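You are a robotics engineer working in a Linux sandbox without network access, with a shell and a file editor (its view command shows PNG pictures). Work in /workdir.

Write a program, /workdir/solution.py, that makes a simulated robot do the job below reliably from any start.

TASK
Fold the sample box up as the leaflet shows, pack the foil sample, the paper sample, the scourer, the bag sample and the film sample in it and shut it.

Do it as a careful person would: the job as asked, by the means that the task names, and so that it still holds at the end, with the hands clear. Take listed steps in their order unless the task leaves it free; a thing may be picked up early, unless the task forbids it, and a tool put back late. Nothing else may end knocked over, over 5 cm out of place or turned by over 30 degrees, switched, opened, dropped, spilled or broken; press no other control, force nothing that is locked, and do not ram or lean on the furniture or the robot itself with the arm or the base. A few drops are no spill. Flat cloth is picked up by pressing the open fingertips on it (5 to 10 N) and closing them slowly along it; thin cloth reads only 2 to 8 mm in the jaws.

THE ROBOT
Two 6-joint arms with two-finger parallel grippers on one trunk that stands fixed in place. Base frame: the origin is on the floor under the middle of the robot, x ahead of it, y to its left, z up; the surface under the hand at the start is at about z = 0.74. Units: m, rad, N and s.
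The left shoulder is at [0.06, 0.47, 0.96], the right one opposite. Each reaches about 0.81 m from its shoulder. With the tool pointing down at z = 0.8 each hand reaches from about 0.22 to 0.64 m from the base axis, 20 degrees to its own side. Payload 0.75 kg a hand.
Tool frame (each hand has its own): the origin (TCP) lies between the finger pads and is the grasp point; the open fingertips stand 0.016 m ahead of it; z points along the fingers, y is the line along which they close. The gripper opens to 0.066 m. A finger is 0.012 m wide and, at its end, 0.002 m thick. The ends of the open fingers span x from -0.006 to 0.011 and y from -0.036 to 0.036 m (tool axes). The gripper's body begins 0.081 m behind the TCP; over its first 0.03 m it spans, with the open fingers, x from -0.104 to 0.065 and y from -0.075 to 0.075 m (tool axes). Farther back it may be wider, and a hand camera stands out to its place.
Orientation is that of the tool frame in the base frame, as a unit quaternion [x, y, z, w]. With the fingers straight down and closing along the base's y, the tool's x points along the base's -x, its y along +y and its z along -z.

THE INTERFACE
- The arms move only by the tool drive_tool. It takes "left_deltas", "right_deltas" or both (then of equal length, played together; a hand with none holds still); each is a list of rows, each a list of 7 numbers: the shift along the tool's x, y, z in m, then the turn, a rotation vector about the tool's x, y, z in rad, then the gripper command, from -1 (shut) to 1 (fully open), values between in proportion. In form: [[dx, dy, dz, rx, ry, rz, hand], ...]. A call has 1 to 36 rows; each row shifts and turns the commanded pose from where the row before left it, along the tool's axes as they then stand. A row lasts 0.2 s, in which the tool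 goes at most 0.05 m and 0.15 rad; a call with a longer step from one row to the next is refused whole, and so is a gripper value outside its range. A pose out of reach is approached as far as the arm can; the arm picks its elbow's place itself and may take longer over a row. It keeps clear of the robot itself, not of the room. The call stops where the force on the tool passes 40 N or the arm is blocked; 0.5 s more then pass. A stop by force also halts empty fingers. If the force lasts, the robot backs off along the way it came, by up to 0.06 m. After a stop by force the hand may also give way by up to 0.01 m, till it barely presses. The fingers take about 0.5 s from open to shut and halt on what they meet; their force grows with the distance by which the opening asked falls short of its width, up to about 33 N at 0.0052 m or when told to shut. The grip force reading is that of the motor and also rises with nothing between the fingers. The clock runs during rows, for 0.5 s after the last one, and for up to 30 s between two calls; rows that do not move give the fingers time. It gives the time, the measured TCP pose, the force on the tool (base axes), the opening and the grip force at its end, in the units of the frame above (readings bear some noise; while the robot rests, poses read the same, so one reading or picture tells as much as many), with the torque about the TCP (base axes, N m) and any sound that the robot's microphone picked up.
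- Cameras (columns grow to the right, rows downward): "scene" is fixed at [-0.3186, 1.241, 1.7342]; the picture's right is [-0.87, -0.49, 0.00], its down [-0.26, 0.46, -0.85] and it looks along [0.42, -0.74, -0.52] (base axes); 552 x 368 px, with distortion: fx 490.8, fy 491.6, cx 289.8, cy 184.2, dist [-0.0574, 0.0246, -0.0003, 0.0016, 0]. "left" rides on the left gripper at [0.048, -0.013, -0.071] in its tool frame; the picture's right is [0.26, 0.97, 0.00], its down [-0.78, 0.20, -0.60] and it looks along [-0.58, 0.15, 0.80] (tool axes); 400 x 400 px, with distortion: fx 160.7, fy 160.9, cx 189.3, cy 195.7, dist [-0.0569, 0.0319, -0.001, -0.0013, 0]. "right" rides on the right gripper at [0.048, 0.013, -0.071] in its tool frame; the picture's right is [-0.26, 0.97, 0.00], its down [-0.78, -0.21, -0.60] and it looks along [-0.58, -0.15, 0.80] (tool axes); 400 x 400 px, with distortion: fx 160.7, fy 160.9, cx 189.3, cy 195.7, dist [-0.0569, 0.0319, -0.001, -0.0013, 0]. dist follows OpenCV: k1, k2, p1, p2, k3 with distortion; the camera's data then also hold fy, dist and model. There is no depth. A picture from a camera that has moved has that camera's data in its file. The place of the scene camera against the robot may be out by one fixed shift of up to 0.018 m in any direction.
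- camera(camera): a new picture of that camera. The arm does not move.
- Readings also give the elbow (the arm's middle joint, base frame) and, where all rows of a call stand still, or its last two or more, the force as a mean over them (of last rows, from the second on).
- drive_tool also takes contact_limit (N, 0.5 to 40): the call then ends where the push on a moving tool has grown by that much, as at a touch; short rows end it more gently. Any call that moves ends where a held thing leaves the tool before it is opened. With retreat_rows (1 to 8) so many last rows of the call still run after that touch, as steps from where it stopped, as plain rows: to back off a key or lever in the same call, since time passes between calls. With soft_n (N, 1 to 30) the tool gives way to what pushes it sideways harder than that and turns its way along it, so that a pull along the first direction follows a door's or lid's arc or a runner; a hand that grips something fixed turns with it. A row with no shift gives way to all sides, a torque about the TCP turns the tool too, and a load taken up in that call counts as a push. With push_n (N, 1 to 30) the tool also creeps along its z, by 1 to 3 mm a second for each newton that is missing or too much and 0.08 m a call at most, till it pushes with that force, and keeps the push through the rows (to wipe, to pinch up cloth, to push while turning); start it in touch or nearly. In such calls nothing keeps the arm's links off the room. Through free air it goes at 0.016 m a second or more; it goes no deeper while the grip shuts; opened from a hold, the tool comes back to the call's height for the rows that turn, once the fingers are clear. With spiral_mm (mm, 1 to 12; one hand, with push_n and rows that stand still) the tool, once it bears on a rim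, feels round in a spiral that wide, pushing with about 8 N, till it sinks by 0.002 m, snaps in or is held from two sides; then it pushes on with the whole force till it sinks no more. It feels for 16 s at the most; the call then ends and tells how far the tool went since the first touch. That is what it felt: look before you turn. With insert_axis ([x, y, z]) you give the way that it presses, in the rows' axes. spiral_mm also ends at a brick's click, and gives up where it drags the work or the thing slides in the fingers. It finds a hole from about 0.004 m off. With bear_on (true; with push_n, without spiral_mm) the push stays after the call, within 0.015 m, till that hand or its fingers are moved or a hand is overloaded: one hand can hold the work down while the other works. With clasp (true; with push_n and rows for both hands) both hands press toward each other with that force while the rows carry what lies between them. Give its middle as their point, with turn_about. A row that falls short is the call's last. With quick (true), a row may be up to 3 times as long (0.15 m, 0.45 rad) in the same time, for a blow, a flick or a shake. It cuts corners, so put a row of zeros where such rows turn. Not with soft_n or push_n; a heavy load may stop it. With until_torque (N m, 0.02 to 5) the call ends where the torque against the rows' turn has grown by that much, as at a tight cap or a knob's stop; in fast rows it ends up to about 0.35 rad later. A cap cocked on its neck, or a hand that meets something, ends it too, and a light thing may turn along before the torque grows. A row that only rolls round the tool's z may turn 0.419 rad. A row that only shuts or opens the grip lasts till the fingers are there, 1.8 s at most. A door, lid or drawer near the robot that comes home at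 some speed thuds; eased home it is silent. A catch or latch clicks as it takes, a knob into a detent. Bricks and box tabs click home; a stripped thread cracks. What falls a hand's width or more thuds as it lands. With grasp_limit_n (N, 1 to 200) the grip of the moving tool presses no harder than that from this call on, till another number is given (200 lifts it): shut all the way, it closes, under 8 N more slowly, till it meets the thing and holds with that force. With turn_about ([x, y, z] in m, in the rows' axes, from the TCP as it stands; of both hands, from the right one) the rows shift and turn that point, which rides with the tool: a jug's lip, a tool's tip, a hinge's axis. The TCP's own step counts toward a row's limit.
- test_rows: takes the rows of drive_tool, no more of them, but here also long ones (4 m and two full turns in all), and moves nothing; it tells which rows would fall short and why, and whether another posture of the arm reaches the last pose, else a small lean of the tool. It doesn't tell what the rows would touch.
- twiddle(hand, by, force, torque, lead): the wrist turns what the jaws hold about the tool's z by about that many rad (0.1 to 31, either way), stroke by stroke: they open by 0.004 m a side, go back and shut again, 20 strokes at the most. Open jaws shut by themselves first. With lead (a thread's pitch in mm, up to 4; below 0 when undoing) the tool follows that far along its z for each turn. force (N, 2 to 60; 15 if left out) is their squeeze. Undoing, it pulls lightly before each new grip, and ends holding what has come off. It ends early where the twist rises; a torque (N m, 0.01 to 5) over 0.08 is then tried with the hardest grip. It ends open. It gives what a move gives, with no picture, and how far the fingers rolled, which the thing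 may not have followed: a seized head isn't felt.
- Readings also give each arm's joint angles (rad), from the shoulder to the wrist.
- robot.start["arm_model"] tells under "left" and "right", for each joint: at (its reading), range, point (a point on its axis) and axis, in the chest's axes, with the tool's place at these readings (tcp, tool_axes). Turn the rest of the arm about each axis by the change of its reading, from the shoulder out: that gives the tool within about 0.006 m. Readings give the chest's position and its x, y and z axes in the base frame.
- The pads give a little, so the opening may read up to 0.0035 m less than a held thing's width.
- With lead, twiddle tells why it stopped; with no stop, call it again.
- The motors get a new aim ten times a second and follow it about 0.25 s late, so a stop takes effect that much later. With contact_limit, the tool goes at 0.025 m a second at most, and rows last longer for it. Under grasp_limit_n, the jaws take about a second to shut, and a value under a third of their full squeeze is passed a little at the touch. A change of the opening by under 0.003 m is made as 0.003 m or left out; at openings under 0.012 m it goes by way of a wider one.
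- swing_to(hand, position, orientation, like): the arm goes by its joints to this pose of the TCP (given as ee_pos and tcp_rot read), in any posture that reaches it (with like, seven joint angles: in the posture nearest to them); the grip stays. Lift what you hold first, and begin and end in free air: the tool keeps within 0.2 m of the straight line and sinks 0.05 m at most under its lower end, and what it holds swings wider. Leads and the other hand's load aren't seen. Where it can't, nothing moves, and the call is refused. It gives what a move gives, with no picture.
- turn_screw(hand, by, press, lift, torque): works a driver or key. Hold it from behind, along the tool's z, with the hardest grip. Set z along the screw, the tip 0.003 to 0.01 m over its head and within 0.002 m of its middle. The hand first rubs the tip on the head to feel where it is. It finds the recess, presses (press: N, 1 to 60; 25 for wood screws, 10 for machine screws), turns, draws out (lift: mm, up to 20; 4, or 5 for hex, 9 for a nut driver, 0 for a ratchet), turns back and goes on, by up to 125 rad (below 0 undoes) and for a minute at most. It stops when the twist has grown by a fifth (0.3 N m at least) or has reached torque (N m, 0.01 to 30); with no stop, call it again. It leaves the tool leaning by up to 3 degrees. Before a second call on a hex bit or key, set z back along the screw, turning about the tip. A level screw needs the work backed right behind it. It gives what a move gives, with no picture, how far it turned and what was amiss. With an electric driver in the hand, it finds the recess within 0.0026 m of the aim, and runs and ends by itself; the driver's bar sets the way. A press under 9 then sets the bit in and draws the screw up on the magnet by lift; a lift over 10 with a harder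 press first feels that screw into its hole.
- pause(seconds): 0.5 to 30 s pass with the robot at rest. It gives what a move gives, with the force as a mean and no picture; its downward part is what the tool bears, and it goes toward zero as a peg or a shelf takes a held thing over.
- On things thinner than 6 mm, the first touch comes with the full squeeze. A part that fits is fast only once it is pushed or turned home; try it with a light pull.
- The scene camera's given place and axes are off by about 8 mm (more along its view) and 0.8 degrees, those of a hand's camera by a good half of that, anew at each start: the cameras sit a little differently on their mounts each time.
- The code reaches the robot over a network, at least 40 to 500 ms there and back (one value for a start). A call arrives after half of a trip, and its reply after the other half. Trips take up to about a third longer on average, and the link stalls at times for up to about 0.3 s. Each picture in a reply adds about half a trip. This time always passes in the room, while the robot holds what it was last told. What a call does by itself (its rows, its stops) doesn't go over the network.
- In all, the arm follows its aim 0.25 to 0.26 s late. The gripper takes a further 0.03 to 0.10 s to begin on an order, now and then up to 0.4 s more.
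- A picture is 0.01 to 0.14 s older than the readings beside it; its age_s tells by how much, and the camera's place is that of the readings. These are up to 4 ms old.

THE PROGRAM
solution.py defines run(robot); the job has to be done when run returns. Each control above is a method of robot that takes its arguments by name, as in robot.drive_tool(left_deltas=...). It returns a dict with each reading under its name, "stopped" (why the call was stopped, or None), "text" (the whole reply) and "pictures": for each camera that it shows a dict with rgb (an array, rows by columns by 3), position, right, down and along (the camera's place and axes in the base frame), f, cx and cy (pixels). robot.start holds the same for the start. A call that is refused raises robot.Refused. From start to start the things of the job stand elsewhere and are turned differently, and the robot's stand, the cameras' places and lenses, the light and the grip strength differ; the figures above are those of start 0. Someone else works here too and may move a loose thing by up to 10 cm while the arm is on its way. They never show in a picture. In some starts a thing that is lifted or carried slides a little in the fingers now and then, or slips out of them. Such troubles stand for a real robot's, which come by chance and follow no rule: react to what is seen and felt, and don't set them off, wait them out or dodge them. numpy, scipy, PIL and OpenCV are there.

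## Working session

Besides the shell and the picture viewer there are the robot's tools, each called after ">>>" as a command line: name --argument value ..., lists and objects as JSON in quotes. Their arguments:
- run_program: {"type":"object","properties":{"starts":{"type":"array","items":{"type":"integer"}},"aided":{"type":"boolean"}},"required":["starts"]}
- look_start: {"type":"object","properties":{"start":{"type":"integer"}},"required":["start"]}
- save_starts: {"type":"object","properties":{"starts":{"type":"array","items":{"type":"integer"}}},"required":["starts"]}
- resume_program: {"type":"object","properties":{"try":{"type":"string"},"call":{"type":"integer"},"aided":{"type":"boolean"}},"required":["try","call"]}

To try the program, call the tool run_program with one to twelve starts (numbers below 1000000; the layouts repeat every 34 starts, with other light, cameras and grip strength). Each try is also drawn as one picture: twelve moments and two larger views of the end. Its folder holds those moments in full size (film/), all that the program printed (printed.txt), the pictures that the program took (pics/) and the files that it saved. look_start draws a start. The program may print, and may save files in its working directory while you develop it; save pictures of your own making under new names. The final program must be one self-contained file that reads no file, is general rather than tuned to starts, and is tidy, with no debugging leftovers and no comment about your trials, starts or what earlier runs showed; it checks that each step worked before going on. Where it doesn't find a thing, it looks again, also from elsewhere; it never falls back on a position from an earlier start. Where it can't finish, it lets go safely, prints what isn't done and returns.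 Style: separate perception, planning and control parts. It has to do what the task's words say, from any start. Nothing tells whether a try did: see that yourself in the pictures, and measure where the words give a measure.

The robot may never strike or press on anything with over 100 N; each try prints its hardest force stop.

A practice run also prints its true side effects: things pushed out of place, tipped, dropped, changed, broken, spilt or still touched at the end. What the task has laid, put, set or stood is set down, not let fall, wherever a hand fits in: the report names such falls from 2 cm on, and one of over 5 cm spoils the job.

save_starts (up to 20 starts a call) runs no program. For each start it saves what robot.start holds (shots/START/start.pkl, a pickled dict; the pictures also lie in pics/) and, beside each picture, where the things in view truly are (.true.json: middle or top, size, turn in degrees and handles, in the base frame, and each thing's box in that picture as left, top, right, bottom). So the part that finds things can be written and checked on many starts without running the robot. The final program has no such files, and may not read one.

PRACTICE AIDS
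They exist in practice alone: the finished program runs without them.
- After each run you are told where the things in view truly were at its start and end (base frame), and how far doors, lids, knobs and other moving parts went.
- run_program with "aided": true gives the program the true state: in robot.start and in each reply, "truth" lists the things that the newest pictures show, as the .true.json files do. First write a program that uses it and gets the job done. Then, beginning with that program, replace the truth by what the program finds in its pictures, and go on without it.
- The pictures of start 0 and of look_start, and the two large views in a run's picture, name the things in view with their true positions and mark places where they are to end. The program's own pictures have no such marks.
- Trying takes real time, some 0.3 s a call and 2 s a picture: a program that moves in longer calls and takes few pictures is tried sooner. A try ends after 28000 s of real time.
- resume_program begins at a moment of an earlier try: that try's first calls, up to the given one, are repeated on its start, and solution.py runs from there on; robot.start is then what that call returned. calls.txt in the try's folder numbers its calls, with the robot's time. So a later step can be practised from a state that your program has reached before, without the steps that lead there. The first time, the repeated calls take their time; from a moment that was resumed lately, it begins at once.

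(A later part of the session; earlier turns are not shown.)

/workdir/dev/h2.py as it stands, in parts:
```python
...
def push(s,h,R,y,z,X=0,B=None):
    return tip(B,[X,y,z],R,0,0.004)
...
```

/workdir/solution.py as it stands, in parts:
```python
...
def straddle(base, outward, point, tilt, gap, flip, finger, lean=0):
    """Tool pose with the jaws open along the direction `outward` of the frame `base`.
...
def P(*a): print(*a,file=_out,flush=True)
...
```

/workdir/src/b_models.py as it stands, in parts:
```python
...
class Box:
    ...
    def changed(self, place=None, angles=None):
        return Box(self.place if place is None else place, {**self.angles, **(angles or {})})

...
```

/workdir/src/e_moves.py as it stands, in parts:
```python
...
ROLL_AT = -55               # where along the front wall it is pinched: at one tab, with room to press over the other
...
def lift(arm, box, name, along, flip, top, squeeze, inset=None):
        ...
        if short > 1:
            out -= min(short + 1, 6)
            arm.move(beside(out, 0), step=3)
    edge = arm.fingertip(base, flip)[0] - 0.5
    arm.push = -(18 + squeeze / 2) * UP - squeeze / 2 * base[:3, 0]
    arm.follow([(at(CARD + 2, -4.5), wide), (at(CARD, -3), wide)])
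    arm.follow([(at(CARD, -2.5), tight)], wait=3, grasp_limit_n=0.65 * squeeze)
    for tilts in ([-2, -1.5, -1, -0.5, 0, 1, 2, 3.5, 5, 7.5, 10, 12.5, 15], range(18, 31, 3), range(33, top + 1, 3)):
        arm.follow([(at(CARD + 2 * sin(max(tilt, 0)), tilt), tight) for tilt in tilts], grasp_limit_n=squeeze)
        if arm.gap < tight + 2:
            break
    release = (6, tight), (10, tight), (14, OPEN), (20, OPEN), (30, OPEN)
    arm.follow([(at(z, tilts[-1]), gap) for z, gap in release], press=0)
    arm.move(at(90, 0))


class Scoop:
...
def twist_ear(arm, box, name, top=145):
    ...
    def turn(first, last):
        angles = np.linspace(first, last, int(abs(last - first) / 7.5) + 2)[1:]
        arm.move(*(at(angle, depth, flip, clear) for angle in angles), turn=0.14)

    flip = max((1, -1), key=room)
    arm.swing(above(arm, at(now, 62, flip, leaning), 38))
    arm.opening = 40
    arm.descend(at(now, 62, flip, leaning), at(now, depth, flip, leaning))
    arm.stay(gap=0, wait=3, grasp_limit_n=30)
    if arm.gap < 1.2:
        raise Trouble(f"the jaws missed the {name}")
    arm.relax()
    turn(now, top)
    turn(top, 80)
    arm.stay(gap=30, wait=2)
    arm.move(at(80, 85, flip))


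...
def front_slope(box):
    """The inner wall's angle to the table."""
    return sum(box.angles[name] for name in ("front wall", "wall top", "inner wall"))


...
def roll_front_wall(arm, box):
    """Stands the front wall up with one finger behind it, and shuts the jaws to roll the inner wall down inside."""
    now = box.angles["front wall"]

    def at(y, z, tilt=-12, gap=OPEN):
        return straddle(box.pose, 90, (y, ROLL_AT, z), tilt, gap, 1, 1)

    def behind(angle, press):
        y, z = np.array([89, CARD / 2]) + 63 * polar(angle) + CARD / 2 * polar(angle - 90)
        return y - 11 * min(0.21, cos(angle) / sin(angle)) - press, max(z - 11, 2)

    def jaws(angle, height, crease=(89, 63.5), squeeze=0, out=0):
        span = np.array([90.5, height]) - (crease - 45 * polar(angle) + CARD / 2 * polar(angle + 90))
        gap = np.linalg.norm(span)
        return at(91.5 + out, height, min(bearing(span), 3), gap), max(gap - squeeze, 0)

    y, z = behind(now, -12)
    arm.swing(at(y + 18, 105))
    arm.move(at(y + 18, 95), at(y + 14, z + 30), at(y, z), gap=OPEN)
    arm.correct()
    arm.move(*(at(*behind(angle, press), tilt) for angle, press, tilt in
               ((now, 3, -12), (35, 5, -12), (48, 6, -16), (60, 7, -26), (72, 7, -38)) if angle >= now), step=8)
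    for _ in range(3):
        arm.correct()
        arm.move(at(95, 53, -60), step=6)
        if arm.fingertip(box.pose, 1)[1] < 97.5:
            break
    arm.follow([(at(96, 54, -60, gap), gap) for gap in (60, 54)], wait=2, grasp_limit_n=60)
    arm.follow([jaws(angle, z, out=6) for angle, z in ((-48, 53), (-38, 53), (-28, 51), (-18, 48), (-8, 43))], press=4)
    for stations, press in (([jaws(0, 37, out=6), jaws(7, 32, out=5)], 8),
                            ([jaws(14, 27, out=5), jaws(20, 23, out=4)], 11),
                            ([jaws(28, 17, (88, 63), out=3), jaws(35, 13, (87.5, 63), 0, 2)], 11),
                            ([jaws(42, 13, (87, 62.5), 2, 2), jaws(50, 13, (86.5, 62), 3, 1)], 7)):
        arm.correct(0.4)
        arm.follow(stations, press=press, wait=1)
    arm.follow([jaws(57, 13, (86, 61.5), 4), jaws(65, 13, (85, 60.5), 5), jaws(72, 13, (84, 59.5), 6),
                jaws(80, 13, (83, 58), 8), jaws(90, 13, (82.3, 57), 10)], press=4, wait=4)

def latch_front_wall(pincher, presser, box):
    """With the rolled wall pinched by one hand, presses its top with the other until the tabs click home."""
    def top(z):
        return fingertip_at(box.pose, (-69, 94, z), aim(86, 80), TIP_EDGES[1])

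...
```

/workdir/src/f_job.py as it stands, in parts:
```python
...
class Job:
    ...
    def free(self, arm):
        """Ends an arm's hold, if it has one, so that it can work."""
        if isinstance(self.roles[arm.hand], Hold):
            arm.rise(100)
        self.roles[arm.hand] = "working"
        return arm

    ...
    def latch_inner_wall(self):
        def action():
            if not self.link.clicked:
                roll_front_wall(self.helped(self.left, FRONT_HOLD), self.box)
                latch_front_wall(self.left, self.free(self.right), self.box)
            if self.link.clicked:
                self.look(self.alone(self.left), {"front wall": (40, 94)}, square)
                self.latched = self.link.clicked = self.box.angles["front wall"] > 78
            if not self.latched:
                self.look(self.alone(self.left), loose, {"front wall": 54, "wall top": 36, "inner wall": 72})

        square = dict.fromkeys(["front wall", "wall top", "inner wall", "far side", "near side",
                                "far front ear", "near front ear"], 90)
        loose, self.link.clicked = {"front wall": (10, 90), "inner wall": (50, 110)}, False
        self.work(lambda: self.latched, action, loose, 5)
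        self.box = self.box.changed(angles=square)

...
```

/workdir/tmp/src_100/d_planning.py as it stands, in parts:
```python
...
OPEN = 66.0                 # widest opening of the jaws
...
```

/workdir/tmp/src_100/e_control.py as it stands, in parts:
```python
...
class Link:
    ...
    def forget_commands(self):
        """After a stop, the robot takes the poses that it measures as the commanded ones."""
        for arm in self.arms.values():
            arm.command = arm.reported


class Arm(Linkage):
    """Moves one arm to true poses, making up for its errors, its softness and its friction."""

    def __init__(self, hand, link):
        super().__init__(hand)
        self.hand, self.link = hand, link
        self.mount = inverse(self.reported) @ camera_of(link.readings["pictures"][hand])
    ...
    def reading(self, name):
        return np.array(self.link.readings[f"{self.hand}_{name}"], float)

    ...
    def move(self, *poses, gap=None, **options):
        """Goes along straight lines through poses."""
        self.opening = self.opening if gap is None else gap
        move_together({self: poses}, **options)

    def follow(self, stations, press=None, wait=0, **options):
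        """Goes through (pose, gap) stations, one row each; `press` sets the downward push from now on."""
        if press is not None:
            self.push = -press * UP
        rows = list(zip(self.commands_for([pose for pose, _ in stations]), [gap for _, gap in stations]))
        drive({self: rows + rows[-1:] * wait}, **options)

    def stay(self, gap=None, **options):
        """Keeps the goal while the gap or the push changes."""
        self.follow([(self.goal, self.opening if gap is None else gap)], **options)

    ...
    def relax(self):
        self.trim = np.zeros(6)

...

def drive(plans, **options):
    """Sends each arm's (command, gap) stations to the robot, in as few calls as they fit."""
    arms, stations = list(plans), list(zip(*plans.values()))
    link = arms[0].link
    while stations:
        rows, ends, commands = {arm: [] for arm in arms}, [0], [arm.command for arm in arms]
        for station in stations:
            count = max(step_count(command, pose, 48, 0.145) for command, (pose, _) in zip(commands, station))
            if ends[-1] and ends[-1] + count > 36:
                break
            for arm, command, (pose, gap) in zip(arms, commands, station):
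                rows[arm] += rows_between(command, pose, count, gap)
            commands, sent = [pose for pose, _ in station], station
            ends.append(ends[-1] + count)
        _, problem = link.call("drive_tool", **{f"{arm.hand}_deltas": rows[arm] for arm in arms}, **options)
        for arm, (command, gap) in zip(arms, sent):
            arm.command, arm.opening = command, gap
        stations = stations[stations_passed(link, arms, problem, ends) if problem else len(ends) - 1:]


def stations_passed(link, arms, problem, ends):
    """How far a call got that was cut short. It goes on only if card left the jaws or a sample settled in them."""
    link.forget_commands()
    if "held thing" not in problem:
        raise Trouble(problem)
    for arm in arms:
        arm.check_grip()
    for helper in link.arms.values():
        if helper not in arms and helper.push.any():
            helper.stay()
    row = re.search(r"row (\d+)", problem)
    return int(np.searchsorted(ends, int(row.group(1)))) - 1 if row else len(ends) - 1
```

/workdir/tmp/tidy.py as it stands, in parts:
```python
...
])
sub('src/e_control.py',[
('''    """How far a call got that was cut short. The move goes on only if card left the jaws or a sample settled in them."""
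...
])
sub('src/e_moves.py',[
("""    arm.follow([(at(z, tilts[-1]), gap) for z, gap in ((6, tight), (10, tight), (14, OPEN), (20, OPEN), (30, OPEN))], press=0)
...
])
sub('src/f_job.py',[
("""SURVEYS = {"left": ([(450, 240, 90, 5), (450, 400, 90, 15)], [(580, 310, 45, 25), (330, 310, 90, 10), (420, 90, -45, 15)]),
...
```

```bash
cd /workdir && python3 - <<'E'
def sub(f,a,b):
    s=open(f).read(); assert s.count(a)==1,(f,a); open(f,'w').write(s.replace(a,b))
c='src/e_control.py'
sub(c,'''            arm.command = arm.reported

''','''            arm.command = arm.reported

    def renew_holds(self, busy):
        """Tells the arms that are not busy their push again, which a stop makes the robot forget."""
        for arm in self.arms.values():
            if arm not in busy and arm.push.any():
                arm.stay()

''')
sub(c,'''def drive(plans, **options):
    """Sends each arm's (command, gap) stations to the robot, in as few calls as they fit."""''','''def drive(plans, resume=True, **options):
    """Sends each arm's (command, gap) stations to the robot, in as few calls as they fit.

    If card leaves the jaws or a sample settles in them, the robot stops; with `resume` the rest is sent again.
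    """''')
sub(c,'''        stations = stations[stations_passed(link, arms, problem, ends) if problem else len(ends) - 1:]
''','''        passed = stations_passed(link, arms, problem, ends) if problem else len(ends) - 1
        if problem and not resume:
            return
        if problem:
            link.renew_holds(arms)
        stations = stations[passed:]
''')
sub(c,'''    """How far a call got that was cut short. It goes on only if card left the jaws or a sample settled in them."""''','''    """How far a call got that was cut short. Raises Trouble unless the stop was harmless."""''')
sub(c,'''    for helper in link.arms.values():
        if helper not in arms and helper.push.any():
            helper.stay()
''','')
m='src/e_moves.py'
sub(m,'''               grasp_limit_n=30)
    arm.relax()
    arm.follow([at(-20, -2, -30), at(-32, -3, -16), at(-38, -3, 0), *(at(-38, -3, 4, z) for z in (60, 80, 100))])
''','''               resume=False, grasp_limit_n=30)
    arm.relax()
    arm.follow([at(-20, -2, -30), at(-32, -3, -16), at(-38, -3, 0), *(at(-38, -3, 4, z) for z in (60, 80, 100))])
    arm.link.renew_holds([arm])
''')
sub(m,'''    now = box.angles["front wall"]

    def at(y, z, tilt=-12, gap=OPEN):''','''    now = box.angles["front wall"]
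    high = 53 if box.angles["wall top"] < 15 else 47    # once its top is creased, there is less wall to stay behind

    def at(y, z, tilt=-12, gap=OPEN):''')
sub(m,'- press, max(z - 11, 2)','- press, np.clip(z - 11, 2, high)')
sub(m,'arm.move(at(95, 53, -60), step=6)','arm.move(at(95, high, -60), step=6)')
sub(m,'(at(96, 54, -60, gap), gap)','(at(96, high + 1, -60, gap), gap)')
sub(m,'''    arm.follow([jaws(angle, z, out=6) for angle, z in ((-48, 53), (-38, 53), (-28, 51), (-18, 48), (-8, 43))], press=4)
''','''    arm.follow([jaws(angle, min(z, high), out=6) for angle, z in zip(range(-48, 0, 10), (53, 53, 51, 48, 43))], press=4)
''')
sub(m,'''grasp_limit_n=squeeze)
        presser.follow([(top(60), 0)], press=force, wait=2)
''','''grasp_limit_n=squeeze)
        elif np.linalg.norm(presser.reading("ft_force")) > 33.5:    # any more, and the robot would stop on force
            continue
        presser.follow([(top(60), 0)], press=force, wait=2)
''')
j='src/f_job.py'
sub(j,'''                latch_front_wall(self.left, self.free(self.right), self.box)
''','''                self.box = self.box.changed(angles=sprung_back)
                latch_front_wall(self.left, self.free(self.right), self.box)
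''')
sub(j,'''loose, {"front wall": 54, "wall top": 36, "inner wall": 72})
''','''loose, sprung_back)
''')
sub(j,'''        square = dict.fromkeys(["front wall", "wall top",''','''        sprung_back = {"front wall": 54, "wall top": 36, "inner wall": 72}
        square = dict.fromkeys(["front wall", "wall top",''')
E
awk 'length>120{print FILENAME": "FNR}' src/[a-f]_*.py; sed -n '/^def drive/,/^def stations_passed/p' src/e_control.py; cat mk.sh
```

```text
def drive(plans, resume=True, **options):
    """Sends each arm's (command, gap) stations to the robot, in as few calls as they fit.

    If card leaves the jaws or a sample settles in them, the robot stops; with `resume` the rest is sent again.
    """
    arms, stations = list(plans), list(zip(*plans.values()))
    link = arms[0].link
    while stations:
        rows, ends, commands = {arm: [] for arm in arms}, [0], [arm.command for arm in arms]
        for station in stations:
            count = max(step_count(command, pose, 48, 0.145) for command, (pose, _) in zip(commands, station))
            if ends[-1] and ends[-1] + count > 36:
                break
            for arm, command, (pose, gap) in zip(arms, commands, station):
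                rows[arm] += rows_between(command, pose, count, gap)
            commands, sent = [pose for pose, _ in station], station
            ends.append(ends[-1] + count)
        _, problem = link.call("drive_tool", **{f"{arm.hand}_deltas": rows[arm] for arm in arms}, **options)
        for arm, (command, gap) in zip(arms, sent):
            arm.command, arm.opening = command, gap
        passed = stations_passed(link, arms, problem, ends) if problem else len(ends) - 1
        if problem and not resume:
            return
        if problem:
            link.renew_holds(arms)
        stations = stations[passed:]


def stations_passed(link, arms, problem, ends):
#!/bin/sh
# sh mk.sh [final | STOP [RUN CALL]]
cd /workdir; cat src/[a-f]_*.py > solution.py
[ "$1" = final ] && exit
cat src/z_dev.py >> solution.py
if [ -n "$2" ]; then echo "RESUME=('$2',$3)" >> solution.py; else echo "RESUME=None" >> solution.py; fi
echo "STOP='$1'" >> solution.py
[ -f src/zz_exp.py ] && cat src/zz_exp.py >> solution.py
exit 0
```

```bash
cd /workdir && python3 - <<'E'
def sub(f,a,b):
    s=open(f).read(); assert s.count(a)==1,(f,a); open(f,'w').write(s.replace(a,b))
sub('src/e_control.py','''        passed = stations_passed(link, arms, problem, ends) if problem else len(ends) - 1
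        if problem and not resume:
            return
        if problem:
            link.renew_holds(arms)
        stations = stations[passed:]
''','''        stations = stations[stations_passed(link, arms, problem, ends) if problem else len(ends) - 1:]
        if problem:
            if not resume:
                return
            link.renew_holds(arms)
''')
sub('src/e_moves.py','''    high = 53 if box.angles["wall top"] < 15 else 47    # once its top is creased, there is less wall to stay behind
''','''    high = 53 if front_slope(box) - now < 80 else 47    # once it has been rolled, there is less wall to stay behind
''')
E
cat > src/zz_exp.py <<'E'

# experiment: the first two latches are left out, to exercise the second roll
_latch=latch_front_wall; _count=[0]
def latch_front_wall(pincher,presser,box):
    _count[0]+=1
    if _count[0]>2: return _latch(pincher,presser,box)
    P('  skip latch'); pincher.stay(gap=30, press=0, wait=3)
    pincher.follow([(straddle(box.pose, 90, (96, ROLL_AT, z), tilt, OPEN, 1, 1), OPEN) for z, tilt in ((15, 0), (20, -12), (30, -25), (45, -38), (55, -50), (75, -50), (105, -35))])
E
mv src/zz_exp.py tmp/zz_exp.py; python3 dev/dry2.py 3 7 2>&1 | tail -12; sh mk.sh '' 104_start241 636; grep -c . solution.py; ls -d runs/*241*
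```

```text
3 t987 calls 620 cpu 9 pa~3.4 fo~0.2 fo>2.4 pa>1.1 sc>2.0 ba>1.0 fi>0.7
7 t991 calls 623 cpu 10 ba~0.0 pa~0.0 fo>2.4 pa>1.1 sc>3.4 ba>1.0 fi>0.7
fold up the far side | lift<placed_action<_until<work | stretch left -584 [3, 7] 2
fold up the far side | swing<box_views<look<placed_action | apart left 27 [3, 7] 2
crease the lid's wings and | swing<box_views<look<placed_action | apart right 38 [3, 7] 2
1737
runs/104_start241
```

>>> resume_program --try "104_start241" --call 636 --aided true

```text
start 241: the program ran to its end; ended at 1089 s after 81 calls; force stops 0; side effects: none; picture: runs/105_start241/film.png
truly, at the start (base frame, m): sample box middle [0.34, -0.067, 0.741], turned 172.0 degrees; foil sample middle [0.304, 0.271, 0.751], turned 126.0 degrees; sample box inside top [0.34, -0.069, 0.743], turned 172.0 degrees; paper sample middle [0.644, 0.222, 0.751], turned -25.0 degrees; scourer middle [0.477, -0.569, 0.751], turned 58.0 degrees; bag sample middle [0.275, -0.479, 0.753], turned -17.0 degrees; film sample middle [0.516, -0.475, 0.753], turned -4.0 degrees; sample box front wall middle [0.356, 0.049, 0.741], turned to -0.0 degrees (shut 90.0, open 0.0); sample box right front ear middle [0.22, 0.065, 0.741], turned to -0.0 degrees (shut 90.0, open 0.0); sample box wall top middle [0.36, 0.079, 0.741], turned to -0.0 degrees (shut 90.0, open 0.0); sample box right side middle [0.205, -0.049, 0.741], turned to 0.0 degrees (shut 90.0, open 0.0); sample box inner wall middle [0.364, 0.109, 0.741], turned to -0.0 degrees (shut 90.0, open 0.0); sample box back wall middle [0.324, -0.183, 0.741], turned to -0.0 degrees (shut 90.0, open 0.0); sample box right back ear middle [0.189, -0.163, 0.741], turned to 0.0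 degrees (shut 90.0, open 0.0); sample box left front ear middle [0.491, 0.028, 0.741], turned to -0.0 degrees (shut 90.0, open 0.0); sample box left side middle [0.476, -0.086, 0.741], turned to 0.0 degrees (shut 90.0, open 0.0)
truly, at the end (base frame, m): sample box middle [0.388, 0.029, 0.741], turned 179.0 degrees; foil sample middle [0.453, 0.016, 0.754], turned -93.0 degrees; sample box inside top [0.388, 0.027, 0.743], turned 179.0 degrees; paper sample middle [0.406, 0.02, 0.754], turned -91.0 degrees; sample box wall top middle [0.39, 0.115, 0.797], turned to 80.0 degrees (shut 90.0, open 0.0); sample box front wall middle [0.39, 0.118, 0.769], turned to 89.6 degrees (shut 90.0, open 0.0); sample box right front ear middle [0.31, 0.117, 0.769], turned to 89.6 degrees (shut 90.0, open 0.0); sample box inner wall middle [0.39, 0.112, 0.771], turned to 100.3 degrees (shut 90.0, open 0.0); sample box left front ear middle [0.47, 0.113, 0.769], turned to 89.6 degrees (shut 90.0, open 0.0); sample box back wall middle [0.386, -0.06, 0.769], turned to 89.9 degrees (shut 90.0, open 0.0); sample box right back ear middle [0.306, -0.055, 0.769], turned to 89.6 degrees (shut 90.0, open 0.0); sample box lid middle [0.388, 0.024, 0.795], turned to 90.8 degrees (shut 90.0, open 0.0); sample box right lid wing middle [0.283, 0.029, 0.774], turned to 88.1 degrees (shut 90.0, open 0.0); sample box right side middle [0.279, 0.031, 0.769], turned to 89.3 degrees (shut 90.0, open 0.0); guide bar middle [0.539, 0.569, 0.751], turned 0.0 degrees; sample box left lid wing middle [0.493, 0.025, 0.774], turned to 88.8 degrees (shut 90.0, open 0.0)
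truly, parts that move: sample box front wall turns from 90 (shut) to 0 (open) degrees: -0 at the start, -0.1 to 90.5 on the way, 89.6 at the end; sample box right front ear turns from 90 (shut) to 0 (open) degrees: -0 at the start, -73.4 to 172 on the way, 89.6 at the end; sample box wall top turns from 90 (shut) to 0 (open) degrees: -0 at the start, -0.4 to 80.2 on the way, 80 at the end; sample box right side turns from 90 (shut) to 0 (open) degrees: 0 at the start, 0 to 160.2 on the way, 89.3 at the end; sample box inner wall turns from 90 (shut) to 0 (open) degrees: -0 at the start, -0.1 to 123.9 on the way, 100.3 at the end; sample box back wall turns from 90 (shut) to 0 (open) degrees: -0 at the start, -0.1 to 90.5 on the way, 89.9 at the end; sample box right back ear turns from 90 (shut) to 0 (open) degrees: 0 at the start, -73.4 to 172 on the way, 89.6 at the end; sample box left front ear turns from 90 (shut) to 0 (open) degrees: -0 at the start, -40.9 to 172 on the way, 89.6 at the end
```

```bash
cd /workdir; cat runs/105_start241/out.txt | cut -c1-170; cp tmp/zz_exp.py src/zz_exp.py; sh mk.sh 'place the box for its lid'; rm src/zz_exp.py; tail -12 solution.py | cut -c1-150; python3 -m py_compile solution.py && echo ok
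```

```text
18 #636 t958 pack the bag sample
  #651 pick_up bag sample  g25.2
19 #661 t1000 pack the film sample
  #670 pick_up film sample  g25.5
20 #680 t1034 shut the lid
  #684 t1038 [390.8, 30.4, -0.8] e(3 4 0.2) a0.99 ~wt=90/78 ~iw=90/101
  #716 t1087 [391.0, 33.4, -0.6] e(3 4 0.4) a0.99 ~wt=90/80 bw=87/90 ld=92/91 f=88/88
end #717 t1089 fw=90 wt=80 iw=100 bw=90 ld=91 f=88 fs=89 ffe=90 fbe=90 fw=89 ns=89 nfe=90 nbe=90 nw=88
        P('end #%d t%.0f'%(_n[0],job.left.link.readings['time']),' '.join('%s=%.0f'%(_ab(n),_T[m]['now']) for n,m in _NAMES.items() if m in _T and 'no
        pickle.dump(_log,open('log.pkl','wb')); pickle.dump(_looks,open('looks.pkl','wb'))
RESUME=None
STOP='place the box for its lid'

# experiment: the first two latches are left out, to exercise the second roll
_latch=latch_front_wall; _count=[0]
def latch_front_wall(pincher,presser,box):
    _count[0]+=1
    if _count[0]>2: return _latch(pincher,presser,box)
    P('  skip latch'); pincher.stay(gap=30, press=0, wait=3)
    pincher.follow([(straddle(box.pose, 90, (96, ROLL_AT, z), tilt, OPEN, 1, 1), OPEN) for z, tilt in ((15, 0), (20, -12), (30, -25), (45, -38), (55, 
ok
```

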